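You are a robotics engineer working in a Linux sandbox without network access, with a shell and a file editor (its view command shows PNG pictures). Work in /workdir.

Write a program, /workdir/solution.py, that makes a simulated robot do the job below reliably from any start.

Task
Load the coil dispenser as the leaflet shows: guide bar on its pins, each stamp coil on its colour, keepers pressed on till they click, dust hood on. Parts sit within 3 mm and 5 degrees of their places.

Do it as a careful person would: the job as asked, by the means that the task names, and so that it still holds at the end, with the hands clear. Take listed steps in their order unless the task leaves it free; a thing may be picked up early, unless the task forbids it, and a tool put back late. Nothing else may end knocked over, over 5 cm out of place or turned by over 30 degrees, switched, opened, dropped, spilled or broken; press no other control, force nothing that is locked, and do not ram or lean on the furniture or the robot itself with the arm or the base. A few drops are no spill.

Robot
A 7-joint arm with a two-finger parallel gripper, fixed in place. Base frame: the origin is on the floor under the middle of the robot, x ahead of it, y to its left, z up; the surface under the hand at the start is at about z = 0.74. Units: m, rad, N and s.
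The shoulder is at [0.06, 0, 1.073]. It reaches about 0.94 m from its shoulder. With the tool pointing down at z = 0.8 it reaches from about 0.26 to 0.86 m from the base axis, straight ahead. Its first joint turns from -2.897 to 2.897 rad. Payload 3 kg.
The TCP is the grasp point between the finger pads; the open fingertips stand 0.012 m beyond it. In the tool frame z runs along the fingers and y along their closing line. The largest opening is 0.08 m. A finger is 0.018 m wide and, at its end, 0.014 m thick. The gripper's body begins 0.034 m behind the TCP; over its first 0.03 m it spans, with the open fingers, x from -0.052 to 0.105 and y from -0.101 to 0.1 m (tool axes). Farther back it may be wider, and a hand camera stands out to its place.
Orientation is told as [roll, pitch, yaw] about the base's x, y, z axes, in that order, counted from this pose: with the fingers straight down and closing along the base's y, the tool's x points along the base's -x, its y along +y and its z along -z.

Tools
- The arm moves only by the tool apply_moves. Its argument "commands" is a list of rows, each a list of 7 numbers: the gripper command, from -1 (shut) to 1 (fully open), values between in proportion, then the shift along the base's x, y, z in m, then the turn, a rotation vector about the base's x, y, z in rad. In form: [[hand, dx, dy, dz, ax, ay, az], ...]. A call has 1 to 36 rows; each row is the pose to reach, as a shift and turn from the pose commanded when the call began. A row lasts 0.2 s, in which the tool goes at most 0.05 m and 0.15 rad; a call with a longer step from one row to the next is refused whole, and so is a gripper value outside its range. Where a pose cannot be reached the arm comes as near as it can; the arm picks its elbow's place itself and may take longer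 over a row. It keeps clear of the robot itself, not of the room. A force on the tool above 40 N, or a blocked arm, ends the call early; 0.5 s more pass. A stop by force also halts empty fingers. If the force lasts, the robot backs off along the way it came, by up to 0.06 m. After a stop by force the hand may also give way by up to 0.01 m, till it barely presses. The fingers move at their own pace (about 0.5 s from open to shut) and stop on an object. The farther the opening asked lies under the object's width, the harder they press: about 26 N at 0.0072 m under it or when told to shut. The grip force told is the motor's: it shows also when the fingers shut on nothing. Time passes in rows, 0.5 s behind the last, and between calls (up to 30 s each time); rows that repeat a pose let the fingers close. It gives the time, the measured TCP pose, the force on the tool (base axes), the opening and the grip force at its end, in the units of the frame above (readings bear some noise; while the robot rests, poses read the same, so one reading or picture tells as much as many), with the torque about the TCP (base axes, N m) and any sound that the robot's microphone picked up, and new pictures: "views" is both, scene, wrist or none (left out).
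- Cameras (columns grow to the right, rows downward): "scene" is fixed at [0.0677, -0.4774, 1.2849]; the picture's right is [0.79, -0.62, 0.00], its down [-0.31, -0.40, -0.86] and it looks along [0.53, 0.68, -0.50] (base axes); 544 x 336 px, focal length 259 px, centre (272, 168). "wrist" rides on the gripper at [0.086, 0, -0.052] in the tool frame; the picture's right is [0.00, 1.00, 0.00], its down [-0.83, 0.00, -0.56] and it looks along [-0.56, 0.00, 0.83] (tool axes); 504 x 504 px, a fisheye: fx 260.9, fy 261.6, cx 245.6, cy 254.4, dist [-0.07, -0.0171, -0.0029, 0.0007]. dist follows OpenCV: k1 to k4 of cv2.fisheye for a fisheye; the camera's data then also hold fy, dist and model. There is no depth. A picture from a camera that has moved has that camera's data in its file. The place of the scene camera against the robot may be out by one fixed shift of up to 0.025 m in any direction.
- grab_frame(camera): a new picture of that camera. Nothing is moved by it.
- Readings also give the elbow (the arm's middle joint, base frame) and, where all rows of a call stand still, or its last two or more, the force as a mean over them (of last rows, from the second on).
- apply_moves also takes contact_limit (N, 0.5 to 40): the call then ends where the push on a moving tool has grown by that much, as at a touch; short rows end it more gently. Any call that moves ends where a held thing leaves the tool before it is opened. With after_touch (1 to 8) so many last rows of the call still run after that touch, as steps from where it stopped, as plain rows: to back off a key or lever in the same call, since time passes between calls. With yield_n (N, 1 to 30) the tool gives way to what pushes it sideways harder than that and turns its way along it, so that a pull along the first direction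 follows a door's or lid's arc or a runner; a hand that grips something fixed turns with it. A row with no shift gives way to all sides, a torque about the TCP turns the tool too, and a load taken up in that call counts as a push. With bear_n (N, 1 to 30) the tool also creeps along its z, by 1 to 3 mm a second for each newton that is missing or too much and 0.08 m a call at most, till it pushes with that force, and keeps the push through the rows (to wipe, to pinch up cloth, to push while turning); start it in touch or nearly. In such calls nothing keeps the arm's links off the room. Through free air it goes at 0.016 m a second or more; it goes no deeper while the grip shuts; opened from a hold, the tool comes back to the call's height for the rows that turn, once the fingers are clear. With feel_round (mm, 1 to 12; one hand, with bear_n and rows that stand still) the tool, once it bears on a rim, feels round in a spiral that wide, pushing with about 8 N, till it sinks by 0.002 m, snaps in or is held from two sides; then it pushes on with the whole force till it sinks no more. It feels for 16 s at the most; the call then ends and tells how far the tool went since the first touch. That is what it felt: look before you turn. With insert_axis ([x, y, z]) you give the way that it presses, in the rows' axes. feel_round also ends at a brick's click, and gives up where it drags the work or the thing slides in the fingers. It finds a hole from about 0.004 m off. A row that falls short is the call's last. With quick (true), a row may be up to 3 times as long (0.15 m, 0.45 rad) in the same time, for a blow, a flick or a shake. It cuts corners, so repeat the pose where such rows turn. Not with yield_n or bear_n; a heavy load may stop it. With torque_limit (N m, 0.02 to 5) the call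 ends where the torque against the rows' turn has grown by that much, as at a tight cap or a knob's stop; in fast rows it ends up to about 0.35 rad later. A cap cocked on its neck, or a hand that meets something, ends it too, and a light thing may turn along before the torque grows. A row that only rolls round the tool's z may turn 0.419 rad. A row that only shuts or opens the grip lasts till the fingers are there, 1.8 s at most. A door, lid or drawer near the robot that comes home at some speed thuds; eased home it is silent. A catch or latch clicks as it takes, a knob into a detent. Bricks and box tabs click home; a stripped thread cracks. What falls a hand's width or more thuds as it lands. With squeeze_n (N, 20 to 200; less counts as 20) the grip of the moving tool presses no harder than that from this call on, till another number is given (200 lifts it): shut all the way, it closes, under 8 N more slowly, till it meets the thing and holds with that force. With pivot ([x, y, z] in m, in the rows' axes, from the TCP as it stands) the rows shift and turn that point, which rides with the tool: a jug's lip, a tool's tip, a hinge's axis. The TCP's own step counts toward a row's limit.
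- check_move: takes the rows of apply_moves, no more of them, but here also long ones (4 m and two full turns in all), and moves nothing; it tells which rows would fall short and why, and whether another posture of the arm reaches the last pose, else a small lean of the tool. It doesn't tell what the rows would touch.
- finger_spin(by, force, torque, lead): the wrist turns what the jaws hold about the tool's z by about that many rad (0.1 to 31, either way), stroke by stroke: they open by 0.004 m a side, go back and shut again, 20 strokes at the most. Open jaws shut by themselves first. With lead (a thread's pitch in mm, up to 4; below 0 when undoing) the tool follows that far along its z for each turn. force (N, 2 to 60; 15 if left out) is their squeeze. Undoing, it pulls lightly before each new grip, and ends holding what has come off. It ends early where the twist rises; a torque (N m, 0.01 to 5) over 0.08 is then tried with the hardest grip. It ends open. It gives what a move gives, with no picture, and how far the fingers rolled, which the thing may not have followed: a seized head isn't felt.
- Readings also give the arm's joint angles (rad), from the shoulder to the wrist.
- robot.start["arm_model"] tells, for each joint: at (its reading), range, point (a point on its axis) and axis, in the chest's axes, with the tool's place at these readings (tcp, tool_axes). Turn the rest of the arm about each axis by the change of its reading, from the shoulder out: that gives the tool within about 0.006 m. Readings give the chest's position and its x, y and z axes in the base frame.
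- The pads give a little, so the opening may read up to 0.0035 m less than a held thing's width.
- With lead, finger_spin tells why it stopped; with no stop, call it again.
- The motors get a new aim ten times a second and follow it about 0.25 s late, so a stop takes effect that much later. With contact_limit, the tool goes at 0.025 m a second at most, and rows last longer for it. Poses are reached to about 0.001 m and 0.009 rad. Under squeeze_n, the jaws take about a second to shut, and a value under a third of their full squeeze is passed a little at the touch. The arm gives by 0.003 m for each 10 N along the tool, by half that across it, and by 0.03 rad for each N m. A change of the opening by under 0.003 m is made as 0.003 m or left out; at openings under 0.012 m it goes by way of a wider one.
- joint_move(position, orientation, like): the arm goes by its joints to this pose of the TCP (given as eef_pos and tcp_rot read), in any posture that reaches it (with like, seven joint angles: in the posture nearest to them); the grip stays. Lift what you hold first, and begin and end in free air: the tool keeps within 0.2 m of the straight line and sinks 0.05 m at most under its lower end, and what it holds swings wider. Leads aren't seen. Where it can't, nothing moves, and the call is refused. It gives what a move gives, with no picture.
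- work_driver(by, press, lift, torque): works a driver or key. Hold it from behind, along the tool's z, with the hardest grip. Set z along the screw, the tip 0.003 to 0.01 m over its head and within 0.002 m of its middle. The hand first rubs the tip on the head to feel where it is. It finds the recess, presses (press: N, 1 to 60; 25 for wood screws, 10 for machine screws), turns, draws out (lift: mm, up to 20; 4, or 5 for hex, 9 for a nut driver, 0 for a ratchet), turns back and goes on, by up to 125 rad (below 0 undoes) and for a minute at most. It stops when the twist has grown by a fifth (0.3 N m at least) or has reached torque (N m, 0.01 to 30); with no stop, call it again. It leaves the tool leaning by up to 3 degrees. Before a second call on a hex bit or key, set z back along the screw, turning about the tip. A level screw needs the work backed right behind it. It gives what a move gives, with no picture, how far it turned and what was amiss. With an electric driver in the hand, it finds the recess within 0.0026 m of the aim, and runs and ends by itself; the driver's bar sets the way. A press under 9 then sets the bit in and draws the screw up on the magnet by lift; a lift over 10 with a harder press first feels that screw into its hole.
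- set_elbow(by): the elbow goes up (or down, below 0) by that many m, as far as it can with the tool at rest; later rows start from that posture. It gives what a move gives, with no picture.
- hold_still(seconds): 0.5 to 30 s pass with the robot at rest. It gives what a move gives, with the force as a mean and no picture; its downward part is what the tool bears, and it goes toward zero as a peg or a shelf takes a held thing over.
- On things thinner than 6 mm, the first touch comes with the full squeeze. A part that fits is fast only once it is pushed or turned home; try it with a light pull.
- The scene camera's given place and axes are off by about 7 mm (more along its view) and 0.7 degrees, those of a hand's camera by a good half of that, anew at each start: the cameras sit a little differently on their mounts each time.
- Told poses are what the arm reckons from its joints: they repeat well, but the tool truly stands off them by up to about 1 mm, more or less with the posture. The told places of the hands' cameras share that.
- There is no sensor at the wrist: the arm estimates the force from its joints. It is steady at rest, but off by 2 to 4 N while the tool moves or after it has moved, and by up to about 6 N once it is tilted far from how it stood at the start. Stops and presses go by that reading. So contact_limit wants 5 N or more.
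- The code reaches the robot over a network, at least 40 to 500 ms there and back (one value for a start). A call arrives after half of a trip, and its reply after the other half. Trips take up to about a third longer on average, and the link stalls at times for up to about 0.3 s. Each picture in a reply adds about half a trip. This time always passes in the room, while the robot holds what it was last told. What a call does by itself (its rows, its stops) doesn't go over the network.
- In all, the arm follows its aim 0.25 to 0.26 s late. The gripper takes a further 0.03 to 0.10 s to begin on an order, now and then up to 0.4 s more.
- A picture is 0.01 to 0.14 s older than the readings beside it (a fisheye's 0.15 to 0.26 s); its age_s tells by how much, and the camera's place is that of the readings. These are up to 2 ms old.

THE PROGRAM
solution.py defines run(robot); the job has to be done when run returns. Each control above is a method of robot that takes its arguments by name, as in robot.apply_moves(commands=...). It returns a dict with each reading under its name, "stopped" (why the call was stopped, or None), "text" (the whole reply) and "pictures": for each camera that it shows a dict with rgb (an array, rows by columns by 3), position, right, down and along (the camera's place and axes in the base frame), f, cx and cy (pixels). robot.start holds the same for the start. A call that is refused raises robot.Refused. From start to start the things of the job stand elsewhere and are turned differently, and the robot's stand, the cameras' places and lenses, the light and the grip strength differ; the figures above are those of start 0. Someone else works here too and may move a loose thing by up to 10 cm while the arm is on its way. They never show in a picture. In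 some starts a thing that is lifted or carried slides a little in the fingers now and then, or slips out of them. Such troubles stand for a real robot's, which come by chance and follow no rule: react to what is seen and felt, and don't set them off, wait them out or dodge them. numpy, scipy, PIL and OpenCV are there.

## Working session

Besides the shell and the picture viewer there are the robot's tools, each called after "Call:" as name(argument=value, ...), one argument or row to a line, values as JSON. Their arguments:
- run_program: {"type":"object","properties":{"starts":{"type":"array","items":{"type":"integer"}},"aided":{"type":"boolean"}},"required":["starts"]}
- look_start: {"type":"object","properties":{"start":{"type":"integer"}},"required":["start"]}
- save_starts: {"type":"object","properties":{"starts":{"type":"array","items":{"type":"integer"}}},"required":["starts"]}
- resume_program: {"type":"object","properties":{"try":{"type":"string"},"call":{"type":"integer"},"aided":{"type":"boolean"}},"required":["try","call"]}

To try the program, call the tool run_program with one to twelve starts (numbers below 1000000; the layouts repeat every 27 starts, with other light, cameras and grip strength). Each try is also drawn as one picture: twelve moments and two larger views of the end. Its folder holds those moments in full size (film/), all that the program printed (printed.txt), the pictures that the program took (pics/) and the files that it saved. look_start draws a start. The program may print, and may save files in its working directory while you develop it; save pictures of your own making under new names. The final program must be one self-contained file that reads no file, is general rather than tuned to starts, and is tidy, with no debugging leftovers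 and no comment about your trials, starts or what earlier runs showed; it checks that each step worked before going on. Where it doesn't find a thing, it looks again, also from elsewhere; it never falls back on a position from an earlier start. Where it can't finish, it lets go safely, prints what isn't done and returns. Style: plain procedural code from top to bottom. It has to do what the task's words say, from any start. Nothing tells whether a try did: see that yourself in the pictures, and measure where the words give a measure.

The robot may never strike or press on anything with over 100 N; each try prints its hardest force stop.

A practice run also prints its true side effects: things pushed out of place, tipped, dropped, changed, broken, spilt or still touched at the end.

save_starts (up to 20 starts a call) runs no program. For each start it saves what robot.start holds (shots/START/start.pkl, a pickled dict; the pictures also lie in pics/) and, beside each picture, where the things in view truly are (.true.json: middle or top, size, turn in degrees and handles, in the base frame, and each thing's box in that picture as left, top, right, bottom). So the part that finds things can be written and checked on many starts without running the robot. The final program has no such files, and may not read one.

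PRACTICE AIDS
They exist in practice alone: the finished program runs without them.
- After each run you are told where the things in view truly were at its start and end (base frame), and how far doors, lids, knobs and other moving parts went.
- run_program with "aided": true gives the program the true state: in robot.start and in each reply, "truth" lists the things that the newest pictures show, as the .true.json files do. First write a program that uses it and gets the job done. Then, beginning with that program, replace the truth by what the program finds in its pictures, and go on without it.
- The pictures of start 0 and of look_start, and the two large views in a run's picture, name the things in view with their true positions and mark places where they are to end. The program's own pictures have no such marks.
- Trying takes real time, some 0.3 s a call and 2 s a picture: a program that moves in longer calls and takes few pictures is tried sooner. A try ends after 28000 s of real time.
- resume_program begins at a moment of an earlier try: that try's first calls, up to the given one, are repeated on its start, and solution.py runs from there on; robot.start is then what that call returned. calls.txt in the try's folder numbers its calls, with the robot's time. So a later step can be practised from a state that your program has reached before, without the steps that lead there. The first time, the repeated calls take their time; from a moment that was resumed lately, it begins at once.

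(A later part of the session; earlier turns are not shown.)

```bash
cd /workdir && cat src/a_geometry.py src/b_camera.py
```

```text
"""Load the coil dispenser: guide bar, three stamp coils, three keepers, dust hood.

Every thing is a dict of simple solids with a place p and axes R. The same solids serve to
fit its edges in the wrist camera's pictures and to keep the hand clear of it.
"""
from itertools import product

import cv2
import numpy as np
from scipy.spatial.transform import Rotation

TABLE = 0.74
UP = np.array([0.0, 0.0, 1.0])
SHOULDER = np.array([0.06, 0.0, 1.073])
FINGERS_DOWN = np.diag([-1.0, 1.0, -1.0])


# ---------------------------------------------------------------- shapes

def box(x, y, half_x, half_y, low, high, edges='', skin='opaque'):
    """A solid, given in mm. edges names those that show well: t(op), f(oot), s(ides).
    Its skin is opaque, clear, or the lining of a clear solid."""
    return {'middle': np.array([x, y, (low + high) / 2]) / 1000, 'edges': edges, 'skin': skin,
            'half': np.array([half_x, half_y, (high - low) / 2]) / 1000, 'round': False}


def cylinder(x, y, radius, low, high, edges=''):
    return dict(box(x, y, radius, radius, low, high, edges), round=True)


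FIXED = ('leaflet', 'wall')
SPINDLE_X = {'red': -58, 'blue': 0, 'green': 58}
SHAPES = {
    'base': [box(0, 0, 101, 43, 2, 10.2, 'tf'), box(0, 0, 90.3, 31.75, 10.2, 17.7, 't')]
    + [cylinder(x, 8, 20, 18, 18, 't') for x in SPINDLE_X.values()]
    + [cylinder(x, 8, 4.7, 18, 51) for x in SPINDLE_X.values()]
    + [cylinder(x, 8, 3.7, 51, 52, 't') for x in SPINDLE_X.values()]
    + [cylinder(x, -24, 2.25, 18, 32) for x in (-72, 72)],
    'bar': [box(0, 0, 82, 6, 0, 9.5, 'tf')] + [cylinder(x, 0, 2.9, 9.5, 9.5, 't') for x in (-72, 72)],
    'coil': [cylinder(0, 0, 22.2, 0, 25, 'ts'), cylinder(0, 0, 22, 2.1, 2.1, 't'), cylinder(0, 0, 5.25, 25, 25, 't')],
    'keeper': [cylinder(0, 0, 11, 0, 12, 'tfs')],
    'hood': [box(0, 0, 95, 37, 0, 50, 'tfs', 'clear'), box(0, 0, 92, 34, 0, 47, 'tfs', 'lining'),
             cylinder(0, 0, 10.8, 54, 67.7, 'tfs')],
    'leaflet': [box(0, 0, 0, 210, 0, 304, 'tfs'), box(40, 0, 40, 210, -5, 304)],
    'wall': [box(0, 200, 2000, 200, -100, 1000), box(0, 0, 2000, 55, 295, 335)],
    'table': [box(0, 0, 2000, 2000, -100, 0)],
}


def hand_solids(opening):
    """The gripper, its camera and the wrist, in the tool's frame."""
    solids = [box(0, 0, 20, 101, -100, -39), box(0, 0, 20, 92, -40, -34), box(0, 0, 31, 60, -100, -36),
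              box(-40, 0, 12, 25, -100, -45), box(68, 0, 37, 20, -100, -43),
              cylinder(0, 0, 50, -150, -100), cylinder(0, 0, 65, -270, -150)]
    for side in (-1, 1):
        solids += [box(0, side * (500 * opening + 7), 9, 7, -8, 12),
                   box(0, side * (500 * opening + 13), 10.5, 13, -35, -8)]
    return solids


def turn(vector):
    return cv2.Rodrigues(np.array(vector, float))[0]


def heading(vector):
    return np.arctan2(vector[1], vector[0])


def level(angle):
    """The level unit vector with this heading."""
    return np.array([np.cos(angle), np.sin(angle), 0.0])


def wrap(angle, period=2 * np.pi):
    return (angle + period / 2) % period - period / 2


def new_thing(kind, place, yaw=0.0):
    """A thing of this kind that stands upright on the table; one that does not is 'fallen'."""
    return {'kind': kind, 'solids': SHAPES[kind], 'p': np.array([*place[:2], TABLE]), 'R': turn(yaw * UP), 'fallen': False}


def standing(thing):
    """The thing set upright on the table."""
    return dict(thing, p=np.array([*thing['p'][:2], TABLE]), R=turn(heading(thing['R'][:, 0]) * UP), fallen=False)


def lowest(thing):
    """The height of the lowest point of the thing's main solid."""
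    solid, upward = thing['solids'][0], thing['R'][2]
    depth = abs(upward) * solid['half']
    return to_world(thing, solid['middle'])[2] - depth[2] - (np.hypot(*depth[:2]) if solid['round'] else depth[:2].sum())


def to_world(thing, points):
    return points @ thing['R'].T + thing['p']


def to_local(thing, points):
    return (points - thing['p']) @ thing['R']


def attached(parent, thing):
    """A thing that is given in the parent's frame, in the world's."""
    return dict(thing, p=to_world(parent, thing['p']), R=parent['R'] @ thing['R'])


def relative(parent, thing):
    return dict(thing, p=to_local(parent, thing['p']), R=parent['R'].T @ thing['R'])


def distance(thing, points):
    """How far each point lies outside the thing; below 0 within it."""
    local, nearest = thing['R'].T @ (points - thing['p']).reshape(-1, 3).T, np.inf
    for solid in thing['solids']:
        offset = abs(local - solid['middle'][:, None])
        if solid['round']:
            offset = np.array([np.sqrt(offset[0] ** 2 + offset[1] ** 2), offset[2]])
        beyond = offset - solid['half'][-len(offset):, None]
        nearest = np.minimum(nearest, np.sqrt((np.maximum(beyond, 0) ** 2).sum(0)) + np.minimum(beyond.max(0), 0))
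    return nearest


def blocks(solid, eye, points):
    """Which of the points the solid hides from the eye."""
    start, ray, half = points - solid['middle'], eye - points + 1e-9, solid['half'] - 3e-4
    if half.min() < 0.001:
        return np.zeros(len(points), bool)
    enter = ((-np.sign(ray) * half - start) / ray).max(1)
    leave = ((np.sign(ray) * half - start) / ray).min(1)
    if solid['round']:
        square, along = (ray[:, :2] ** 2).sum(1), (start * ray)[:, :2].sum(1)
        root = np.sqrt(np.maximum(along ** 2 - square * ((start[:, :2] ** 2).sum(1) - half[0] ** 2), 0))
        enter, leave = np.maximum(enter, (-along - root) / square), np.minimum(leave, (root - along) / square)
    return (enter < leave) & (leave > 0) & (enter < 1)


def outline(solid, eye):
    """Points on the solid's marked edges as seen from the eye, with the edges' directions."""
    middle, half = solid['middle'], solid['half']
    if solid['round']:
        angles = np.linspace(0, 2 * np.pi, int(12 + 1200 * half[0]), endpoint=False)
        rim = np.c_[np.cos(angles), np.sin(angles), 0 * angles] * half
        sight = eye - middle
        spread = np.arccos(min(1.0, half[0] / np.hypot(*sight[:2])))
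        uprights = [level(heading(sight) + side * spread) * half for side in (-1, 1)]
        rim_along = np.cross(UP, rim) / half[0]
    else:
        uprights = np.array([[1, 1, 0], [-1, 1, 0], [-1, -1, 0], [1, -1, 0]]) * half
        pieces = [strip(a, b) for a, b in zip(uprights, np.roll(uprights, 1, 0)) if np.any(a != b)]
        rim, rim_along = map(np.vstack, zip(*pieces))
    top = half * UP
    edges = {'t': [(rim + top, rim_along)], 'f': [(rim - top, rim_along)],
             's': [strip(point - top, point + top) for point in uprights if half[2] > 0]}
    points, along = map(np.vstack, zip(*[edge for mark in solid['edges'] for edge in edges[mark]]))
    points = points + middle
    seen = ~blocks(solid, 2 * points - eye if solid['skin'] == 'lining' else eye, points)
    return points[seen], along[seen]


def strip(a, b):
    length = np.linalg.norm(b - a)
    count = int(min(4 + 150 * length, 30))
    return a + np.outer((np.arange(count) + 0.5) / count, b - a), np.tile((b - a) / length, (count, 1))


# ---------------------------------------------------------------- cameras and edge fits

CAMERA_PLACE = np.array([0.0864, 0.0, -0.0519])
CAMERA_AXES = np.array([[0.0, 1.0, 0.0], [-0.82679, 0.0, -0.56252], [-0.56252, 0.0, 0.82679]]).T

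# How far a fit may move a thing: along its x, y, z (m), then about them (rad).
ON_TABLE = np.array([0.004, 0.004, 0.0002, 0.0005, 0.0005, 0.04])
TUMBLED = np.array([0.003, 0.003, 0.003, 0.2, 0.2, 0.001])
PERCHED = np.array([0.006, 0.005, 0.006, 0.1, 0.07, 0.06])
MOUNT_ERROR = np.array([0.004, 0.004, 0.004, 0.007, 0.007, 0.007])


def make_view(reading, mount, name='wrist'):
    """A picture with its camera's pose; mount corrects the wrist camera's seat on the hand."""
    view = dict(reading['pictures'][name])
    view['image'] = cv2.GaussianBlur(view['rgb'].astype(np.float32), (0, 0), 0.6)
    view['image'] *= 120 / max(np.median(view['image'][100:-100, 100:-100]), 20)
    axes = Rotation.from_matrix(np.array([view['right'], view['down'], view['along']]).T).as_matrix()
    view['camera'] = {'p': np.array(view['position']), 'R': axes}
    if name == 'wrist':
        body = [solid for solid in hand_solids(reading['width']) if solid['middle'][0] < 0.05]
        body = [dict(solid, half=solid['half'] + 0.002) for solid in body if not solid['round']]
        view['hand'] = {'solids': body, 'p': np.array(reading['eef_pos']), 'R': axes @ CAMERA_AXES.T}
        view['camera'] = wrist_camera(view['hand'], mount)
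    return view


def wrist_camera(hand, mount):
    return {'p': to_world(hand, CAMERA_PLACE + mount[:3]), 'R': hand['R'] @ turn(mount[3:]) @ CAMERA_AXES}


def project(view, points, camera=None):
    local = to_local(camera or view['camera'], points)
    if 'dist' in view:
        radius = np.hypot(local[..., 0], local[..., 1]) + 1e-12
        angle = np.minimum(np.arctan2(radius, local[..., 2]), 1.4)
        scale = angle * np.polyval([*view['dist'][::-1], 1], angle ** 2) / radius
    else:
        scale = 1 / np.maximum(local[..., 2], 1e-3)
    return local[..., :2] * scale[..., None] * [view['f'], view.get('fy', view['f'])] + [view['cx'], view['cy']]


def in_sight(view, points, things=()):
    """Which points the picture shows, with the hand and these things in the way."""
    middle = np.array(view['rgb'].shape[1::-1]) / 2
    offset = (project(view, points) - middle) / (middle - 10)
    if 'hand' not in view:
        return abs(offset).max(1) < 1
    seen = np.linalg.norm(offset, axis=1) < 1
    for thing in [view['hand'], *things]:
        eye, local = to_local(thing, view['camera']['p']), to_local(thing, points)
        for solid in thing['solids']:
            if solid['skin'] == 'opaque':
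                seen &= ~blocks(solid, eye, local)
    return seen


def sample(image, pixels):
    pixels = pixels.astype(np.float32)
    return cv2.remap(image, pixels[..., 0], pixels[..., 1], cv2.INTER_CUBIC, borderMode=cv2.BORDER_REPLICATE)


def moved(thing, step):
    """The thing after a small shift and turn in its own axes."""
    return dict(thing, p=to_world(thing, step[:3]), R=thing['R'] @ turn(step[3:6]))


def edge_profiles(view, thing, others, reach, mount):
    """For each edge point in sight: the edge strength across it, pixel by half pixel, and how
    far it would move that way for a step of the thing (and of the camera's mount)."""
    eye = to_local(thing, view['camera']['p'])
    points, along = map(np.vstack, zip(*[outline(solid, eye) for solid in thing['solids'] if solid['edges']]))
    seen = in_sight(view, to_world(thing, points), [thing, *others])
    points, along = points[seen], along[seen]
    offsets = np.arange(-reach - 1, reach + 1.1, 0.5)
    if not len(points):
        return np.zeros((0, len(offsets) - 2)), np.zeros((0, 6 if mount is None else 12))
    pixels = project(view, to_world(thing, points))
    along = project(view, to_world(thing, points + 1e-4 * along)) - pixels
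    along /= np.linalg.norm(along, axis=1, keepdims=True)
    across = along[:, ::-1] * [1, -1]
    lines = pixels[:, None] + offsets[:, None] * across[:, None]
    colours = sum(sample(view['image'], lines + side * along[:, None]) for side in (-1, 0, 1)) / 3
    shifted = [project(view, to_world(moved(thing, step), points)) for step in 1e-5 * np.eye(6)]
    if mount is not None:
        shifted += [project(view, to_world(thing, points), wrist_camera(view['hand'], mount + step))
                    for step in 1e-5 * np.eye(6)]
    slopes = ((np.array(shifted) - pixels) * across).sum(2).T / 1e-5
    return np.linalg.norm(colours[:, 2:] - colours[:, :-2], axis=2), slopes


def best_step(strength, slopes, spread):
    """Search widely for the step that lays the most edge points on edges."""
    random = np.random.default_rng(0)
    middle, rows = strength.shape[1] // 2, np.arange(len(strength))
    worth = np.maximum(strength - np.median(strength, axis=1, keepdims=True), 0)
    worth = (worth / (worth + 8)).astype(np.float32)
    best = np.zeros(len(spread))
    for shrink in (1, 0.5, 0.25, 0.12, 0.06):
        steps = best + shrink * spread * np.vstack([0 * best, random.normal(size=(400, len(spread)))])
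        blur = np.clip(0.35 * shrink * np.median(np.linalg.norm(slopes * spread, axis=1)), 0.5, 6)
        smooth = cv2.GaussianBlur(worth, (0, 0), 2 * blur, sigmaY=0.01)
        columns = np.clip(np.rint(middle + 2 * steps @ slopes.T), 0, 2 * middle).astype(int)
        best = steps[np.argmax(smooth[rows, columns].mean(1) - 0.002 * ((steps / spread) ** 2).sum(1))]
    return best


def nearest_edges(strength, reach):
    """The offset and strength of the likeliest edge on each profile."""
    offsets = (np.arange(strength.shape[1]) - strength.shape[1] // 2)[1:-1] / 2
    before, at, after = strength[:, :-2], strength[:, 1:-1], strength[:, 2:]
    peaks = at * ((at > before) & (at >= after))
    pick = np.arange(len(at)), np.argmax(peaks * np.exp(-0.5 * (offsets / reach) ** 2), axis=1)
    between = 0.25 * (before - after) / np.minimum(before - 2 * at + after, -1e-6)
    return offsets[pick[1]] + np.clip(between[pick], -0.5, 0.5), peaks[pick]


def fit(thing, views, others=(), spread=ON_TABLE, mount=None):
    """Move the thing till its edges lie on those in the views; its 'match' is the share that
    then does. With mount, the wrist camera's seat is fitted too and changed in place."""
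    spread = spread if mount is None else np.r_[spread, MOUNT_ERROR]
    total = np.zeros(len(spread))
    for reach in (30, 3, 2.5, 2, 2):
        profiles = [edge_profiles(view, thing, others, reach, mount) for view in views]
        strength, slopes = map(np.vstack, zip(*profiles))
        if len(strength) < 15:
            return dict(thing, match=0.0, points=len(strength))
        if reach == 30:
            step = best_step(strength, slopes, spread)
        else:
            offsets, peaks = nearest_edges(strength, reach)
            step = 0 * total
            for _ in range(4):
                weights = np.clip(peaks / 10, 0, 1) ** 2 / (1 + ((offsets - slopes @ step) / (0.3 * reach)) ** 2)
                step = np.linalg.solve(slopes.T * weights @ slopes + np.diag(spread ** -2),
                                       slopes.T * weights @ offsets - total / spread ** 2)
        total += step
        thing = moved(thing, step)
        if mount is not None:
            mount += step[6:]
            for view in views:
                view['camera'] = wrist_camera(view['hand'], mount)
    agree = np.exp(-0.5 * (offsets - slopes @ step) ** 2) * np.clip((peaks - 2) / 5, 0, 1)
    return dict(thing, match=agree.mean(), points=len(agree))
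```

```bash
cd /workdir && cat src/c_detect.py
```

```text
# ---------------------------------------------------------------- finding things

# Weights on log red, green and blue that make each colour stand out from the table.
COLOURS = {'red': (0.7, -0.7, 0.0), 'blue': (-1.0, -0.3, 1.3), 'green': (-1.0, 2.0, -1.0),
           'cream': (1.3, 0.35, -0.65), 'black': (-0.2, -0.2, -0.2), 'paper': (2.0, 0.3, -1.7), 'plaster': (1.0, 0.4, -0.4)}
# Log red, green and blue less their mean, counted from the table's.
HUES = {'cream': (0.07, 0.02, -0.09), 'red': (0.41, -0.17, -0.24), 'blue': (-0.17, 0.0, 0.17), 'green': (-0.07, 0.14, -0.07)}
LEAST_SCORE = {'base': 0.2, 'bar': 0.42, 'coil': 0.15, 'keeper': 0.22, 'hood': 0.2}
LEAST_MATCH = {'base': 0.55, 'bar': 0.65, 'coil': 0.6, 'keeper': 0.55, 'hood': 0.5}


def level_grid(middle, height, half, cell):
    """The places of the cells of a level square at this height above the table."""
    ticks = np.arange(-half, half, cell)
    return np.dstack([*np.meshgrid(ticks + middle[0], ticks + middle[1]), np.full((len(ticks),) * 2, TABLE + height)])


def top_view(view, middle, height, half, cell):
    """A level square as seen from straight above: its places, their log colours, and which of
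    them the picture shows."""
    places = level_grid(middle, height, half, cell)
    colours = np.log(np.maximum(sample(view['image'], project(view, places)), 0) + 8)
    return places, colours, shown(view, places)


def shown(view, places, things=(), margin=0.0):
    """Which places of a top view are in sight and at least the margin away from the things."""
    points = places[1::3, 1::3].reshape(-1, 3)
    seen = in_sight(view, points, things)
    for thing in things:
        seen &= distance(thing, points) > margin
    return cv2.resize(seen.astype(np.float32).reshape(len(places[1::3]), -1), places.shape[:2])


def within_reach(places):
    return abs(np.linalg.norm((places - SHOULDER)[..., :2], axis=-1) - 0.625) < 0.325


def ring_kernel(inner, outer, cell):
    ticks = np.arange(-int(outer / cell), int(outer / cell) + 1) * cell
    radius = np.hypot(*np.meshgrid(ticks, ticks))
    return ((radius >= inner) & (radius <= outer)).astype(np.float32)


def ring_mean(image, inner, outer, cell):
    kernel = ring_kernel(inner, outer, cell)
    return cv2.filter2D(image, -1, kernel / kernel.sum())


def line_mean(image, yaw, length, cell):
    half = round(length / 2 / cell)
    ends = [tuple(round(half + side * half * v) for v in level(yaw)[:2]) for side in (-1, 1)]
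    kernel = cv2.line(np.zeros((2 * half + 1,) * 2, np.float32), *ends, 1)
    return cv2.filter2D(image, -1, kernel / kernel.sum(), borderType=cv2.BORDER_CONSTANT)


def shifted(image, cells):
    """The image read this many cells (x, y) further on."""
    return cv2.warpAffine(image, np.float32([[1, 0, -cells[0]], [0, 1, -cells[1]]]), image.shape[::-1])


def peaks_of(score, count, least):
    """Indices of the highest local peaks of a score map."""
    rows, columns = np.nonzero((score >= cv2.dilate(score, np.ones((9, 9)))) & (score > least))
    return [(rows[k], columns[k]) for k in np.argsort(-score[rows, columns])[:count]]


def guess_base(view, middle, half, height=0.022):
    """Places where a red, a blue and a green disc lie in a row at this height."""
    cell = 0.003
    places, colours, seen = top_view(view, middle, height, half, cell)
    discs = {}
    for name in SPINDLE_X:
        tint = colours @ np.float32(COLOURS[name])
        discs[name] = (ring_mean(tint, 0.008, 0.018, cell) - ring_mean(tint, 0.025, 0.034, cell)) * seen
    yaws = np.radians(np.arange(0, 360, 4))
    scores = np.array([np.cbrt(np.prod([np.maximum(shifted(discs[name], x / 1000 / cell * level(yaw)), 0)
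                                        for name, x in SPINDLE_X.items()], axis=0)) for yaw in yaws])
    guesses = []
    for at in peaks_of(scores.max(0), 4, 0.05):
        yaw = yaws[np.argmax(scores[:, at[0], at[1]])]
        guesses.append(dict(new_thing('base', places[at] - 0.008 * level(yaw + np.pi / 2), yaw), score=scores.max(0)[at]))
    return guesses


def guess_round(view, middle, half, kind, colour, others, height=0.0):
    """Places where a spot of the colour and size of a coil, a keeper or the hood's knob lies."""
    solid = SHAPES[kind][-1 if kind == 'hood' else 0]
    radius, cell = solid['half'][0], 0.002
    places, colours, seen = top_view(view, middle, height + solid['middle'][2], half, cell)
    tint = colours @ np.float32(COLOURS[colour])
    rim = radius + 2 * solid['half'][2]
    around = cv2.GaussianBlur(tint, (0, 0), 0.25 * radius / cell)
    around = cv2.dilate(around, ring_kernel(rim, rim + cell, cell).astype(np.uint8))
    score = ring_mean(tint, 0, radius, cell) - (around + ring_mean(tint, rim, rim + 0.006, cell)) / 2
    score = cv2.GaussianBlur(np.maximum(score, 0), (0, 0), 0.4 * radius / cell) * seen * within_reach(places)
    others = [swollen(thing, 0.005) for thing in others]
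    return [dict(new_thing(kind, places[at]), score=score[at]) for at in peaks_of(score, 60, 0.12)
            if in_sight(view, places[at][None], others)[0]]


def guess_bar(view, middle, half, others, height=0.0):
    """Places where a thin strip of the bar's length stands out from the table on both sides."""
    cell = 0.003
    places, colours, seen = top_view(view, middle, height + 0.006, half, cell)
    grey = np.clip(45 * colours.mean(2), 0, 255)
    strips = abs(grey - cv2.medianBlur(grey.astype(np.uint8), 17) - 0.5)
    eye = view['camera']['p']
    beyond = eye + (places - eye) * (eye[2] - TABLE - 0.006) / (eye[2] - places[0, 0, 2])
    strips = strips / (strips + 3) * shown(view, beyond, others, 0.015 + 0.015 * (height > 0))
    strips = cv2.GaussianBlur(strips, (0, 0), 1.2)
    yaws, scores = np.radians(np.arange(0, 180, 4)), []
    for yaw in yaws:
        along = line_mean(strips, yaw, 0.164, cell)
        beside = [shifted(along, side * 0.024 / cell * level(yaw + np.pi / 2)) for side in (-1, 1)]
        scores.append(along - (beside[0] + beside[1]) / 2)
    score = np.max(scores, axis=0) * seen * within_reach(places)
    return [dict(new_thing('bar', places[at], yaws[np.argmax([one[at] for one in scores])]), score=score[at])
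            for at in peaks_of(score, 4, 0.12)]


def guess_borders(views, middle, colour, length, headings):
    """Straight lines of this length across which the table gives way to the colour, going
    along one of the headings: the middle of each, and that heading."""
    cell, slopes, count = 0.004, 0, 0
    for view in views:
        places, colours, seen = top_view(view, middle, 0, 0.6, cell)
        tint = cv2.GaussianBlur(colours @ np.float32(COLOURS[colour]), (0, 0), 1.2)
        slopes = slopes + np.dstack([cv2.Sobel(tint, -1, 1, 0), cv2.Sobel(tint, -1, 0, 1)]) / 8 * seen[..., None]
        count = count + seen
    slopes = (slopes / np.maximum(count, 1)[..., None]).astype(np.float32)
    size = np.linalg.norm(slopes, axis=2) + 0.01
    scores = np.array([line_mean(slopes @ np.float32(level(yaw)[:2]) / size, yaw + np.pi / 2, length, cell) for yaw in headings])
    return [(places[at], headings[np.argmax(scores[:, at[0], at[1]])]) for at in peaks_of(scores.max(0), 8, 0.4)]


def find_leaflet(views, azimuth):
    """The leaflet, which leans back by 30 degrees behind the parts."""
    feet = guess_borders(views, 0.5 * level(azimuth), 'paper', 0.42, azimuth + np.radians(np.arange(-36, 37, 1.5)))
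    found = []
    for aside in (0, 0.05, -0.05, 0.1, -0.1):
        for place, yaw in feet:
            leaflet = moved(new_thing('leaflet', place, yaw), np.array([-0.006, aside, 0.0045, 0, np.pi / 6, 0]))
            leaflet = fit(leaflet, views, spread=np.array([0.006, 0.02, 0.004, 0.015, 0.01, 0.03]))
            found.append(fit(leaflet, views, spread=np.array([0.003, 0.01, 0.002, 0.005, 0.01, 0.01])))
            if found[-1]['match'] > 0.85:
                return found[-1]
    return best_of(found, 0.72)


def find_wall(views, facing):
    """The wall along the table's left edge, with its window sill."""
    lines = guess_borders(views, 0.6 * level(facing), 'plaster', 0.6, facing + np.radians(np.arange(80, 101)))
    return new_thing('wall', lines[0][0], lines[0][1] - np.pi / 2) if lines else None


def find_clutter(views, middle):
    """Places on the table that no view shows bare."""
    bare = False
    for view in views:
        places, colours, seen = top_view(view, middle, 0, 0.5, 0.005)
        colours = np.clip(45 * colours, 0, 255)
        marks = abs(colours - cv2.medianBlur(colours.astype(np.uint8), 31)).max(2)
        bare = bare | ((marks < 7) & (seen > 0.5))
    return places[~bare & within_reach(places)]


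def best_of(things, least):
    return max((thing for thing in things if thing['match'] > least), key=lambda thing: thing['match'], default=None)


def swollen(thing, margin):
    return {'p': thing['p'], 'R': thing['R'], 'solids': [dict(solid, half=solid['half'] + margin) for solid in thing['solids']]}


def kind_of(name):
    return name.split()[-1]


def colour_of(name):
    return {'keeper': 'cream', 'hood': 'black'}.get(kind_of(name), name.split()[0])


def find(name, views, others, middle, half, mounted=()):
    """Search the views for the named thing within half of middle; the base may have mounted solids
    on it. Gives None if nothing fits."""
    kind, guesses = kind_of(name), []
    for view in views:
        if kind == 'base':
            for height in (0.022, 0.04) if mounted else (0.022,):
                guesses += [dict(base, solids=[*base['solids'], *mounted]) for base in guess_base(view, middle, half, height)]
        elif kind == 'bar':
            guesses += guess_bar(view, middle, half, others)
        else:
            guesses += guess_round(view, middle, half, kind, colour_of(name), others)
    found, tried = [], []
    for guess in sorted(guesses, key=lambda guess: -guess['score']):
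        if guess['score'] < LEAST_SCORE[kind] or len(tried) == 14 or best_of(found, LEAST_MATCH[kind] + 0.17):
            break
        if all(np.linalg.norm(guess['p'] - place) > 0.012 for place in tried):
            tried.append(guess['p'])
            if kind == 'hood':
                turned = [dict(guess, R=turn(yaw * UP)) for yaw in np.radians(np.arange(0, 180, 10))]
                guess = max(turned, key=lambda hood: outline_strength(hood, views, others))
            seen = fit(fit(guess, views, others, ON_TABLE * [1.5, 1.5, 1, 1, 1, 2]), views, others)
            if kind != 'keeper' or is_cream(seen, views):
                found.append(seen)
    return best_of(found, LEAST_MATCH[kind])


def is_sound(thing):
    return thing['match'] > LEAST_MATCH[thing['kind']]


def outline_strength(thing, views, others):
    strength = np.vstack([edge_profiles(view, thing, others, 5, None)[0] for view in views])
    return np.minimum(strength.max(1), 12).sum() / max(len(strength), 1)


def likeness(view, colour):
    """How well each pixel has this colour, from 0 to 1."""
    logs = np.log(cv2.GaussianBlur(view['image'], (0, 0), 0.8) + 8)
    hue = logs - np.median(logs[100:-100:4, 100:-100:4], axis=(0, 1))
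    hue, wanted = hue - hue.mean(2, keepdims=True), np.float32(HUES[colour])
    share = hue @ wanted / (wanted @ wanted)
    off = np.linalg.norm(hue - share[..., None] * wanted, axis=2) / np.linalg.norm(wanted)
    return np.clip(np.min([4 * (share - 0.35), 2 * (2.6 - share), 3 * (0.45 + 0.3 * share - off)], axis=0), 0, 1)


def silhouette(view, thing, solid):
    """The pixels that one solid of the thing covers."""
    pixels = project(view, to_world(thing, surface([solid], max(solid['half']) / 3)))
    return cv2.fillConvexPoly(np.zeros(view['rgb'].shape[:2], np.uint8), cv2.convexHull(np.int32(pixels + 0.5)), 1) > 0


def unexplained(view, colour, others):
    """The likeness to this colour, but for known things that have it: keepers and paper, or the base's discs."""
    worth = likeness(view, colour)
    for thing in others:
        for solid in swollen(thing, 0.001)['solids']:
            keeper_or_paper = thing['kind'] == 'leaflet' or solid['round'] and abs(solid['half'][0] - 0.012) < 0.001
            if keeper_or_paper if colour == 'cream' else solid['round'] and thing['kind'] == 'base':
                worth[silhouette(view, thing, solid)] = 0
    return worth


def guess_spots(views, worths, size, middle, others):
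    """Middles of blobs of this radius on which the views agree, from the table up to the spindles' tips."""
    cell, spots = 0.003, []
    for height in np.arange(0.008, 0.06, 0.004):
        places = level_grid(middle, height, 0.3, cell)
        worth = np.mean([sample(worth, project(view, places)) for view, worth in zip(views, worths)], axis=0).clip(0) ** 1.5
        score = (ring_mean(worth, 0, size, cell) - ring_mean(worth, 1.5 * size, 2 * size, cell)) * within_reach(places)
        spots += [(score[at], places[at]) for at in peaks_of(score, 8, 0.07)
                  if all(distance(thing, places[at])[0] > size / 3 for thing in others if thing['kind'] in FIXED)]
    middles = []
    for _, place in sorted(spots, key=lambda spot: -spot[0]):
        if all(np.linalg.norm((place - other)[:2]) > 1.5 * size for other in middles):
            middles.append(place)
    return middles[:3]


def contrast(image, inner, outer):
    """How much brighter the image is in the inner mask than in the rest of the outer one."""
    return image[inner].sum() / (inner.sum() + 1) - image[outer & ~inner].sum() / ((outer & ~inner).sum() + 1)


def rests(part, others):
    """Whether the part could lie so: touching the table or another thing, but not sunk into one."""
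    skin = to_world(part, surface(part['solids'][:1], 0.003))
    gaps = [(distance(thing, skin).min(), thing['kind']) for thing in [new_thing('table', part['p']), *others]]
    return min(gaps)[0] < 0.004 and all(gap > -0.005 for gap, kind in gaps if kind in ('table', *FIXED))


def find_tumbled(name, views, others, middle):
    """Search for a coil or keeper in any pose, on the table or on other things; two views must show it."""
    kind, found = kind_of(name), []
    solid, worths = dict(SHAPES[kind][0], edges='tfs'), [unexplained(view, colour_of(name), others) for view in views]
    halo = dict(solid, half=solid['half'] + 0.012)
    tilts = [0 * UP] + [tilt * level(2 * np.pi * k / count) for tilt, count in ((0.5, 6), (1.0, 10), (1.57, 13)) for k in range(count)]
    for place in guess_spots(views, worths, solid['half'][0], middle, others):
        for tilt in tilts:
            part = dict(new_thing(kind, place), solids=[solid], p=place - turn(tilt) @ solid['middle'], R=turn(tilt), fallen=True)
            part = fit(fit(part, views, others, TUMBLED), views, others, TUMBLED / 2)
            colour = sorted(contrast(worth, silhouette(view, part, solid), silhouette(view, part, halo)) * in_sight(view, place[None])[0]
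                            for view, worth in zip(views, worths))[-2]
            if colour > 0.15 and rests(part, others):
                found.append(dict(part, solids=SHAPES[kind], match=part['match'] * min(1.0, 0.5 + colour)))
        if best_of(found, 0.65):
            break
    part = best_of(found, 0.45)
    if part and sum(top_vote(part, view, others) for view in views) < 0:
        return moved(part, np.array([0, 0, 2 * solid['half'][2], np.pi, 0, 0]))
    return part


def perched_seeds(guess):
    """Slanted poses to try for a bar or hood whose grip was spotted here."""
    rolls, yaws = ([0], [0]) if guess['kind'] == 'bar' else ((0, 0.25, -0.25), np.arange(0, 3.1, 0.2))
    seeds = [guess['R'] @ hand_axes(*angles) @ FINGERS_DOWN for angles in product(rolls, (0, 0.15, -0.15), yaws)]
    pivot = GRIP_HEIGHT[guess['kind']] * UP
    return [dict(guess, p=guess['p'] + pivot - axes @ pivot, R=axes) for axes in seeds]


def find_perched(kind, views, others, middle):
    """Search the views for the bar or the hood where it lies aslant on other things. The bar is
    fitted as square, for it may lie on its side."""
    fixed, guesses, tried, found = [thing for thing in others if thing['kind'] in FIXED], [], [], []
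    for view, height in product(views, (0.005, 0.02, 0.035)):
        if kind == 'bar':
            flat = [dict(bar, solids=[box(0, 0, 82, 5.4, 0, 10.8, 'tf')]) for bar in guess_bar(view, middle, 0.24, fixed, height)]
        else:
            flat = guess_round(view, middle, 0.24, kind, 'black', fixed, height)
        guesses += [dict(guess, p=guess['p'] + height * UP, fallen=True) for guess in flat]
    for guess in sorted(guesses, key=lambda guess: -guess['score']):
        if len(tried) == 12 or best_of(found, LEAST_MATCH[kind] + 0.1):
            break
        if all(np.linalg.norm(guess['p'] - place) > 0.01 for place in tried):
            tried.append(guess['p'])
            for seed in sorted(perched_seeds(guess), key=lambda seed: -outline_strength(seed, views, others))[:3]:
                part = fit(fit(seed, views, others, PERCHED), views, others, PERCHED / 3)
                if rests(part, others) and all(distance(thing, part['p'])[0] > 0.015 for thing in fixed):
                    found.append(dict(part, solids=SHAPES[kind]))
    return best_of(found, LEAST_MATCH[kind])


def top_vote(part, view, others):
    """Above 0 if the view speaks for a coil's or keeper's axis pointing to its top, else below. A
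    keeper has a hole in its foot only, a coil has dashes on its top only."""
    half = part['solids'][0]['half']
    sight = to_local(part, view['camera']['p']) - half[2] * UP
    facing = sight[2] / np.linalg.norm(sight)
    rings = np.array([[share * level(angle) for angle in np.arange(0, 6.28, 0.1)] for share in (0.18, *np.arange(0.4, 0.86, 0.05))])
    points = to_world(part, half[0] * rings + 2 * half[2] * UP * (facing > 0))
    grey = sample(view['image'], project(view, points)).mean(2)
    if part['kind'] == 'keeper':
        is_top = np.median(grey[0]) > 0.75 * np.median(grey[7])
    else:
        is_top = np.median(abs(np.diff(grey[1:]))) > 0.018 * (np.median(grey) + 20)
    return facing ** 3 * (1 if is_top else -1) * in_sight(view, points[7], others).mean()


def is_cream(keeper, views):
    ring = to_world(keeper, np.array([[0.008 * level(angle) + 0.012 * UP for angle in range(12)]]))
    return max(np.median(sample(likeness(view, 'cream'), project(view, ring))) for view in views) > 0.5


def find_fallen(name, views, others, middle):
    """Search the views for a part that may have landed anyhow."""
    if kind_of(name) in ('bar', 'hood'):
        return find_perched(name, views, others, middle)
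    part = find_tumbled(name, views, others, middle)
    return standing(part) if part and part['R'][2, 2] > 0.97 and part['p'][2] < TABLE + 0.003 else part
```

```bash
cd /workdir && cat src/d_plan.py
```

```text
# ---------------------------------------------------------------- planning
# A pose of the hand is [x, y, z, roll, pitch, yaw]; pitch above 0 lifts the camera's side.

GRIP_WIDTH = {'bar': 0.012, 'coil': 0.044, 'keeper': 0.022, 'hood': 0.0216}
GRIP_HEIGHT = {'bar': 0.0075, 'coil': 0.017, 'keeper': 0.0075, 'hood': 0.06}
SEAT_HEIGHT = {'bar': 0.018, 'coil': 0.018, 'keeper': 0.043, 'hood': 0.0103}
FINGER_PLAY = 0.0045
BAR_GRIP, TIPPING_OPENING = 0.029, 0.036
LIFT, CARRY = 0.085, 0.07
PITCH_RANGE = np.radians([-28, 50])
AMPLE_ROOM, FAIR_ROOM, LEAST_ROOM = 0.014, 0.006, 0.002
NEAR_EDGE = 0.43
WRIST_MIDDLE = np.pi / 4
UPPER_ARM, FOREARM, FOREARM_RADIUS = 0.3266, 0.3928, 0.07


def hand_axes(roll, pitch, yaw):
    """The hand's axes at these angles, which may be arrays."""
    (cos_r, cos_p, cos_y), (sin_r, sin_p, sin_y) = np.cos([roll, pitch, yaw]), np.sin([roll, pitch, yaw])
    return np.array([[sin_y * sin_r * sin_p - cos_y * cos_p, -cos_y * sin_r * sin_p - sin_y * cos_p, cos_r * sin_p],
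                     [-sin_y * cos_r, cos_y * cos_r, sin_r],
                     [-sin_y * sin_r * cos_p - cos_y * sin_p, cos_y * sin_r * cos_p - sin_y * sin_p, -cos_r * cos_p]]).T


def frame(pose):
    return {'p': pose[:3], 'R': hand_axes(*pose[3:])}


def pose_of(place, axes):
    """The pose of a hand with this place and these axes, its yaw counted as the wrist can turn."""
    middle = heading(place - SHOULDER) + WRIST_MIDDLE
    yaw = middle + wrap(heading(axes[:, 1]) - np.pi / 2 - middle)
    return np.r_[place, np.arcsin(axes[2, 1]), np.arctan2(axes[2, 0], -axes[2, 2]), yaw]


def pose_for(held, target):
    """The pose that brings the held part to where the target stands."""
    axes = target['R'] @ held['R'].T
    return pose_of(target['p'] - axes @ held['p'], axes)


def raised(pose, height):
    return pose + [0, 0, height, 0, 0, 0]


def misfit(pose, other):
    """How far two poses are apart, with a turn counted at the ends of the parts."""
    return np.linalg.norm((pose - other) * [1, 1, 1, 0.06, 0.06, 0.06])


def between(start, goal, step, angle):
    """Evenly spaced poses after the start, up to the goal."""
    change = goal - start
    count = int(max(np.linalg.norm(change[:3]) / step, (np.hypot(*change[3:5]) + abs(change[5])) / angle)) + 1
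    return [start + change * k / count for k in range(1, count + 1)]


def reach_to_spare(pose):
    """How much farther the arm could stretch at this pose, with its elbow up; below 0 if a joint
    would leave its range."""
    azimuth = heading(pose[:3] - SHOULDER)
    out, aside, up = turn(-azimuth * UP) @ frame(pose)['R'][:, 2]
    pitch = np.arctan2(out, -up)
    wrist_out = np.hypot(*(pose[:3] - SHOULDER)[:2]) - 0.207 * out - 0.088 * np.cos(pitch)
    wrist_up = pose[2] - SHOULDER[2] - 0.207 * up - 0.088 * np.sin(pitch)
    wrist = np.array([wrist_out, 0.207 * aside, wrist_up])
    bend = np.arccos(-forearm_axis(wrist)[2]) - pitch
    swivel = np.arctan2(abs(aside), abs(np.sin(bend)) + 0.25)
    in_range = bend > -0.48 and abs(pose[5] - azimuth - WRIST_MIDDLE) < 2.7 - 0.5 * swivel
    return UPPER_ARM + FOREARM - np.linalg.norm(wrist) if in_range else -1.0


def forearm(pose):
    """The middles of balls of FOREARM_RADIUS that hold the forearm, which bulges to the left."""
    tool = frame(pose)['R'][:, 2]
    flange = pose[:3] - 0.207 * tool - SHOULDER
    hinge = level(heading(flange) + np.pi / 2)
    for _ in range(3):
        wrist = flange - 0.088 * np.cross(tool, hinge)
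        along = forearm_axis(wrist)
        across = np.cross(flange - wrist + 0.384 * along, tool)
        hinge = across / np.copysign(np.linalg.norm(across), across @ hinge)
    return SHOULDER + wrist + np.outer([0.08, 0.065, 0.055, 0.045, 0.02, 0], hinge) - np.outer(0.05 * np.arange(6), along)


def forearm_axis(wrist):
    """The forearm's direction, elbow up, for this place of the wrist counted from the shoulder."""
    span = np.linalg.norm(wrist)
    opening = np.arccos(min(1.0, (span ** 2 + FOREARM ** 2 - UPPER_ARM ** 2) / (2 * span * FOREARM)))
    slope = np.arcsin(wrist[2] / span) - opening - 0.21
    return np.cos(slope) * level(heading(wrist)) + np.sin(slope) * UP


def surface(solids, spacing):
    """Points all over the solids, sparser far from the origin."""
    points = []
    for solid in solids:
        counts = 2 + (2 * solid['half'] / (spacing + 0.1 * abs(solid['middle'][2]))).astype(int)
        grid = np.stack(np.meshgrid(*[np.linspace(-1, 1, count) for count in counts]), -1).reshape(-1, 3)
        grid = grid[abs(grid).max(1) == 1]
        if solid['round']:
            grid[:, :2] /= np.maximum(np.hypot(grid[:, 0], grid[:, 1]), 1)[:, None]
        points.append(solid['middle'] + grid * solid['half'])
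    return np.vstack(points)


def hand_points(opening, held=None):
    points = surface(hand_solids(opening), 0.005)
    return points if held is None else np.vstack([points, to_world(held, surface(held['solids'], 0.006))])


def room(pose, points, obstacles):
    """The least gap between these points of the hand and the obstacles, or less near the end of
    the arm's reach; below 0 if there is none."""
    points, gap = to_world(frame(pose), points), 2.5 * reach_to_spare(pose)
    low = points[points[:, 2] < TABLE + 0.09]
    for thing in obstacles:
        if gap > 0 and thing['kind'] in FIXED:
            gap = min(gap, distance(thing, points).min())
        elif gap > 0 and len(low) and np.linalg.norm(thing['p'] - pose[:3]) < 0.3:
            gap = min(gap, distance(thing, low).min())
        if gap > 0 and thing['kind'] == 'wall':
            gap = min(gap, distance(thing, forearm(pose)).min() - FOREARM_RADIUS)
    return gap


def room_at_most(poses, obstacles):
    """A quick upper bound on the room at each of many poses, from the corners of the gripper's body."""
    corners = poses[:, None, :3] + surface(hand_solids(0)[:5], 1) @ hand_axes(*poses[:, 3:].T).transpose(0, 2, 1)
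    return np.min([distance(thing, corners).reshape(len(poses), -1).min(1) for thing in obstacles if thing['kind'] in FIXED], axis=0)


def best_choice(choices, room_of, bounds=AMPLE_ROOM):
    """Of (cost, choice) pairs the choice with the most room for its cost, and that room; None if
    none fits. Upper bounds on their room save trying them all."""
    hopes = np.minimum(bounds, AMPLE_ROOM) - np.array([cost for cost, _ in choices]) - (bounds < LEAST_ROOM)
    best, most = (None, 0.0), -0.5
    for index in np.argsort(-hopes, kind='stable'):
        if hopes[index] <= most:
            break
        cost, choice = choices[index]
        gap = min(room_of(choice), AMPLE_ROOM)
        if gap > LEAST_ROOM and gap - cost > most:
            best, most = (choice, gap), gap - cost
    return best


def opening_for(width):
    return width + 2 * FINGER_PLAY


def by_faces(part, yaw):
    """Whether a hand with this yaw meets a tipped part's flat faces."""
    return abs(part['R'][:, 2] @ level(yaw + np.pi / 2)) > 0.98


def grip_width(part, yaw):
    return 2 * part['solids'][0]['half'][2] if by_faces(part, yaw) else GRIP_WIDTH[part['kind']]


def grasp_choices(part, now):
    """Ways to take the part, each with a cost. To reach it or to keep off a neighbour the hand may
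    pitch. At the bar it may also roll, or stand aside with the fingers wide, which then draw the
    bar in. A tipped part is taken so that pitching the hand will right it, or else by its faces."""
    kind, axis, stances = part['kind'], heading(part['R'][:, 0]), [(0, 0, 0)]
    if kind == 'bar':
        for aside, side, skew in product((0, 0.0095, 0.0195, 0.0295), (-1, 1), (0, 0.12, -0.12)):
            stances += [(side * aside, skew, side * lift / (0.035 + 2 * aside)) for lift in (0, 0.0065)]
        places = [0] + [side * along for along in (BAR_GRIP, 0.014, 0.043, 0.057, 0.071) for side in (-1, 1)]
        ways = product(places, (axis, axis + np.pi), np.radians([0, 10, -10, 20, -20]))
    else:
        yaws = [yaw for yaw in axis + np.radians(np.arange(0, 360, 7.5))
                if abs(part['R'][:, 2] @ level(yaw + np.pi / 2)) < 0.25 or by_faces(part, yaw)]
        ways = product((0, 0.006, -0.006) if part['fallen'] else [0], yaws, np.radians([0, 10, -10, 20, -20, 28, -28, 35, 42, 48]))
    middle = heading(part['p'] - SHOULDER) + WRIST_MIDDLE
    for along, yaw, pitch in ways:
        snug = opening_for(grip_width(part, yaw))
        cost = 0.006 * abs(pitch) + 0.0005 * abs(middle + wrap(yaw - middle) - now[5])
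        cost += 0.02 * abs(along - BAR_GRIP) if kind == 'bar' else 0.003 * abs(np.sin(yaw - axis)) * (kind == 'hood')
        if part['fallen']:
            tilt = righting_pitch(part['R'][:, 2] @ hand_axes(0, pitch, yaw))[1]
            cost = 0.2 * cost + 0.006 * min(tilt, 0.7) + 0.005 * (tilt > 0.7) + 0.004 * (tilt > 1.95)
            cost += 0.01 * abs(part['R'][:, 2] @ level(yaw + np.pi / 2)) + 0.7 * abs(along) * (kind != 'bar')
        for aside, skew, roll in stances:
            way = (snug + 2 * abs(aside), aside, along, yaw, skew, pitch, roll)
            extra = 0.02 * abs(roll) + 0.15 * abs(aside) + 0.01 * abs(skew)
            yield cost + extra + 0.007 * (not part['fallen'] and not will_mount(part, way)), way


def righting_pitch(axis):
    """The hand's pitch that stands a part most nearly upright, given the part's axis in the tool's
    frame, and the tilt that is left then."""
    if abs(axis[1]) > 0.9:
        return 0.0, np.pi / 2
    wanted = PITCH_RANGE.mean() + wrap(np.arctan2(axis[0], -axis[2]) - PITCH_RANGE.mean())
    pitch = np.clip(wanted, *PITCH_RANGE)
    return pitch, abs(wanted - pitch)


def will_mount(part, way):
    """Whether a way of taking the part will do for mounting it; after any other it is set down in
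    the open and taken anew."""
    _, _, along, _, _, pitch, roll = way
    return not part['fallen'] and roll == pitch == 0 and (part['kind'] != 'bar' or abs(along) == BAR_GRIP)


def grasp_poses(part, ways):
    """The hand's pose for each way of taking the part."""
    opening, aside, along, yaw, skew, pitch, roll = np.array(ways).T
    axes, across = hand_axes(roll, pitch, yaw + skew), np.c_[-np.sin(yaw), np.cos(yaw), 0 * yaw]
    height = part['solids'][0]['middle'][2] if abs(part['R'][2, 2]) < 0.3 else GRIP_HEIGHT[part['kind']]
    places = to_world(part, height * UP) + along[:, None] * np.cross(across, part['R'][:, 2]) - 0.007 * axes[..., 2]
    places -= aside[:, None] * np.c_[-np.sin(yaw + skew), np.cos(yaw + skew), 0 * yaw]
    tips = abs(axes[:, 2]) @ [0.009, 0.014, 0.012] + abs(axes[:, 2, 1]) * opening / 2 + np.where(roll, 0.0005, 0.0025)
    places[:, 2] = np.maximum(places[:, 2], max(lowest(part) + 0.0015 * part['fallen'], TABLE) + tips)
    middle = heading(part['p'] - SHOULDER) + WRIST_MIDDLE
    return np.c_[places, roll, pitch, middle + wrap(yaw + skew - middle)]


def as_held(part, way, height):
    """How the part will lie in a hand that takes it at this height, once the pads have squared it."""
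    opening, _, along, yaw, _, pitch, _ = way
    squared, across = dict(part, width=grip_width(part, yaw)), level(yaw + np.pi / 2)
    if not by_faces(part, yaw):
        forward = np.cross(across, part['R'][:, 2])
        forward /= np.linalg.norm(forward)
        squared['R'] = np.array([forward, across, np.cross(forward, across)]).T
    if part['kind'] == 'hood':
        squared['R'] = squared['R'] @ turn((heading(part['R'][:, 0]) - yaw) * UP)
    plain = grasp_poses(part, [(opening, 0, along, yaw, 0, pitch, 0)])[0]
    return relative(frame(raised(plain, height - plain[2])), squared)


def plan_grasp(part, obstacles, now, failed=()):
    """The best grasp of the part that is unlike the failed ones, or None."""
    costs, ways = zip(*grasp_choices(part, now))
    hands, poses = {opening: hand_points(opening) for opening in {way[0] for way in ways}}, grasp_poses(part, ways)
    skin, beneath = surface(part['solids'], 0.01), [part, new_thing('table', part['p'])]

    def room_of(index):
        way, pose, points = ways[index], poses[index], hands[ways[index][0]]
        gap = -1.0 if any(misfit(pose, other) < 0.008 for other in failed) else room(pose, points, obstacles)
        if gap > 0:
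            gap = min(gap, room(pose, points[points[:, 2] < -0.03], beneath), room(raised(pose, LIFT), points, obstacles))
        if gap > 0 and any(way[k] for k in (1, 4, 6)):
            gap = min(gap, room(pose, to_world(as_held(part, way, pose[2]), skin), obstacles) + 0.008)
        return gap + 0.0015 * part['fallen']

    index, gap = best_choice(list(zip(costs, range(len(ways)))), room_of, room_at_most(poses, obstacles))
    if index is None:
        return None
    return {'pose': poses[index], 'opening': ways[index][0], 'gap': gap, 'held': as_held(part, ways[index], poses[index, 2]),
            'final': will_mount(part, ways[index])}


def pressing_stands(part, obstacles, now):
    """The handiest poses, with their openings and costs, in which the shut fingers or one finger
    of the open hand touch the middle of the part's top."""
    hands, table, stands = {opening: hand_points(opening) for opening in (0, 0.08)}, new_thing('table', part['p']), []
    top = to_world(part, part['solids'][0]['middle'])
    top[2] += top[2] - lowest(part)
    leans = product((0, 0.25, -0.25, 0.5, -0.5), (0, 0.25, -0.25, 0.5, 0.7, 0.85))
    for (roll, pitch), yaw, side in product(leans, np.radians(np.arange(0, 360, 15)), (0, 1, -1)):
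        axes, opening = hand_axes(roll, pitch, heading(part['R'][:, 0]) + yaw), 0.08 * abs(side)
        tip = [0, 0.047 * side, 0.012] - np.sign(axes[2].round(3)) * [0.009, 0.007 if side else 0.014, 0]
        pose, points = pose_of(top - axes @ tip, axes), hands[opening]
        gap = min(room(pose, points, obstacles), AMPLE_ROOM) if side * roll <= 0 else -1.0
        if gap > LEAST_ROOM:
            gap = min(gap, room(pose, points[points[:, 2] < -0.03], [table]), room(raised(pose, LIFT), points, obstacles))
        if gap > LEAST_ROOM:
            cost = 0.006 * np.hypot(roll, pitch) + 0.002 * abs(side) + 0.0003 * abs(pose[5] - now[5])
            stands.append((cost + AMPLE_ROOM - gap, (pose, opening, points)))
    return sorted(stands, key=lambda stand: stand[0])[:20]


def plan_drag(part, obstacles, clutter, now, azimuth):
    """A stroke in which the hand, pressing on the part, slides it to where it can be taken; None
    if there is none."""
    skin, stands, drags = to_world(part, surface(part['solids'], 0.008)), pressing_stands(part, obstacles, now), []
    snug = [min(distance(thing, skin).min() - 0.001, 0.006) for thing in obstacles]
    for way in heading(part['R'][:, 0]) + np.radians(np.arange(0, 360, 45 if part['kind'] == 'bar' else 20)):
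        for step in range(1, 19) if stands else ():
            shift = 0.01 * step * level(way)
            there = dict(part, p=part['p'] + shift)
            if (any(distance(thing, skin + shift).min() < least for thing, least in zip(obstacles, snug))
                    or distance(there, clutter).min(initial=1.0) < 0.005 or there['p'] @ level(azimuth) < NEAR_EDGE):
                break
            if step in (2, 5, 9, 13, 18):
                drags.append((0.0003 * step, {'shift': shift, 'left': there}))

    def room_of(drag):
        stroke = [np.r_[share * drag['shift'], 0, 0, 0] for share in np.linspace(0, 1, 6)]
        stand, gap = best_choice(stands, lambda stand: min(room(stand[0] + step, stand[2], obstacles) for step in stroke))
        grasp = stand and plan_grasp(drag['left'], obstacles, now)
        if grasp is None:
            return -1.0
        drag.update(pose=stand[0], opening=stand[1], gap=grasp['gap'])
        return min(gap + 0.006, 1.5 * grasp['gap'])

    return best_choice(drags, room_of)[0]


def seat_of(name):
    """The place of the named part in the base's frame."""
    kind = kind_of(name)
    x, y = {'bar': (0, -24), 'hood': (0, 0)}.get(kind) or (SPINDLE_X[name.split()[0]], 8)
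    return dict(new_thing(kind, UP), p=np.array([x / 1000, y / 1000, SEAT_HEIGHT[kind]]))


def plan_seat(name, held, base, obstacles, now):
    """The pose that seats the held part; the fingers close across the base, one way or the other."""
    seat = attached(base, seat_of(name))
    poses = [pose_for(held, dict(seat, R=seat['R'] @ turn(yaw * UP))) for yaw in (0, np.pi)]
    points = hand_points(opening_for(held['width']))
    return best_choice([(0.001 * abs(pose[5] - now[5]), pose) for pose in poses],
                       lambda pose: min(room(pose, points, obstacles), room(raised(pose, 0.06), points, obstacles)))[0]


def tipping_stroke(pose):
    """Poses in which a fingertip presses on the bar's top edge and draws it over, for a bar
    that was put down on its narrow side from this pose."""
    across, axes = level(pose[5] + np.pi / 2), hand_axes(-0.3, 0, pose[5])
    edge = np.r_[pose[:2], TABLE + 0.012] + 0.002 * across - axes @ [0, TIPPING_OPENING / 2, 0.012]
    return [raised(pose, 0.015)] + [pose_of(edge + forward * across + up * UP, axes) for forward, up in
                                    ((0, 0.006), (0, -0.001), (0.004, -0.002), (0.008, -0.003), (0.014, -0.004))]


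def plan_set_down(held, obstacles, clutter, now, azimuth):
    """A pose that stands the held part on bare table, as upright as may be, where the hand has
    room to take it anew; None if there is none."""
    kind, (pitch, tilt) = held['kind'], righting_pitch(held['R'][:, 2])
    opening, skin = opening_for(GRIP_WIDTH[kind]), surface(held['solids'], 0.01)
    points, loaded = hand_points(opening), hand_points(opening, held)
    spots = []
    for reach, aside, yaw in product(np.arange(0.44, 0.81, 0.03), np.arange(-0.6, 0.61, 0.05), np.arange(-1.6, 3.3, 0.4)):
        hand = {'p': reach * level(azimuth + aside), 'R': hand_axes(0, pitch, azimuth + aside + yaw)}
        pose = pose_of(hand['p'] + (TABLE - (loaded @ hand['R'][2]).min()) * UP, hand['R'])
        if reach * np.cos(aside) > NEAR_EDGE:
            spots.append((0.02 * np.linalg.norm((pose - now)[:2]) + 0.001 * abs(pose[5] - now[5]), pose))

    def room_of(pose):
        part = attached(frame(pose), held)
        if reach_to_spare(pose) < 0.015 or distance(part, clutter).min(initial=1.0) < 0.025:
            return -1.0
        gap = min(distance(thing, to_world(part, skin)).min() - (0.05 if thing['kind'] in FIXED else 0.02) for thing in obstacles)
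        anew = grasp_poses(standing(part), [(opening, 0, BAR_GRIP * (kind == 'bar'), pose[5], 0, next_pitch, 0)
                                            for next_pitch in ([0, PITCH_RANGE[0]] if tilt > 0.7 else [0])])
        for stand in [pose, *anew, *(tipping_stroke(pose)[1::4] if held['edgewise'] else [])]:
            if gap > LEAST_ROOM:
                hand = dict(frame(stand), solids=hand_solids(opening))
                gap = min(gap, room(stand, points, obstacles) - 0.006, room(raised(stand, LIFT), points, obstacles) - 0.006,
                          distance(hand, clutter + 0.02 * UP).min(initial=1.0))
        return gap if gap > LEAST_ROOM and plan_path(now, raised(pose, CARRY), loaded, obstacles, azimuth) else -1.0

    return best_choice(spots, room_of)[0]


def plan_path(start, goal, points, obstacles, azimuth):
    """Poses to pass on the way to the goal: straight there, or higher, or drawn back for the turn."""
    def drawn_back(pose, share):
        return pose + share * (np.r_[0.52 * level(azimuth)[:2], pose[2], 0, 0, pose[5]] - pose)

    def room_of(path):
        gap = AMPLE_ROOM
        for pose in (pose for a, b in zip([start] + path, path) for pose in between(a, b, 0.02, 0.15)):
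            if gap > LEAST_ROOM and misfit(pose, start) > 0.003:
                gap = min(gap, room(pose, points, obstacles))
        return AMPLE_ROOM if gap > enough else gap

    enough, paths = max(min(room(goal, points, obstacles) - 0.002, 0.01), LEAST_ROOM), [(0.0, [goal])]
    for lift, first, last in product((0, 0.03, 0.1), (0, 0.25, 0.5, 1), (0, 0.25, 0.5, 1)):
        via = [raised(drawn_back(start, first), lift), raised(drawn_back(goal, last), lift)]
        paths.append((0.001 + 0.03 * lift + 0.002 * (first + last), [*via, goal]))
    return best_choice(paths, room_of)[0]


def lookout(azimuth, reach, height, yaw, pitch=-0.2):
    """A pose to look at the table from."""
    return pose_of(reach * level(azimuth) + height * UP, hand_axes(0, pitch, azimuth + yaw))
```

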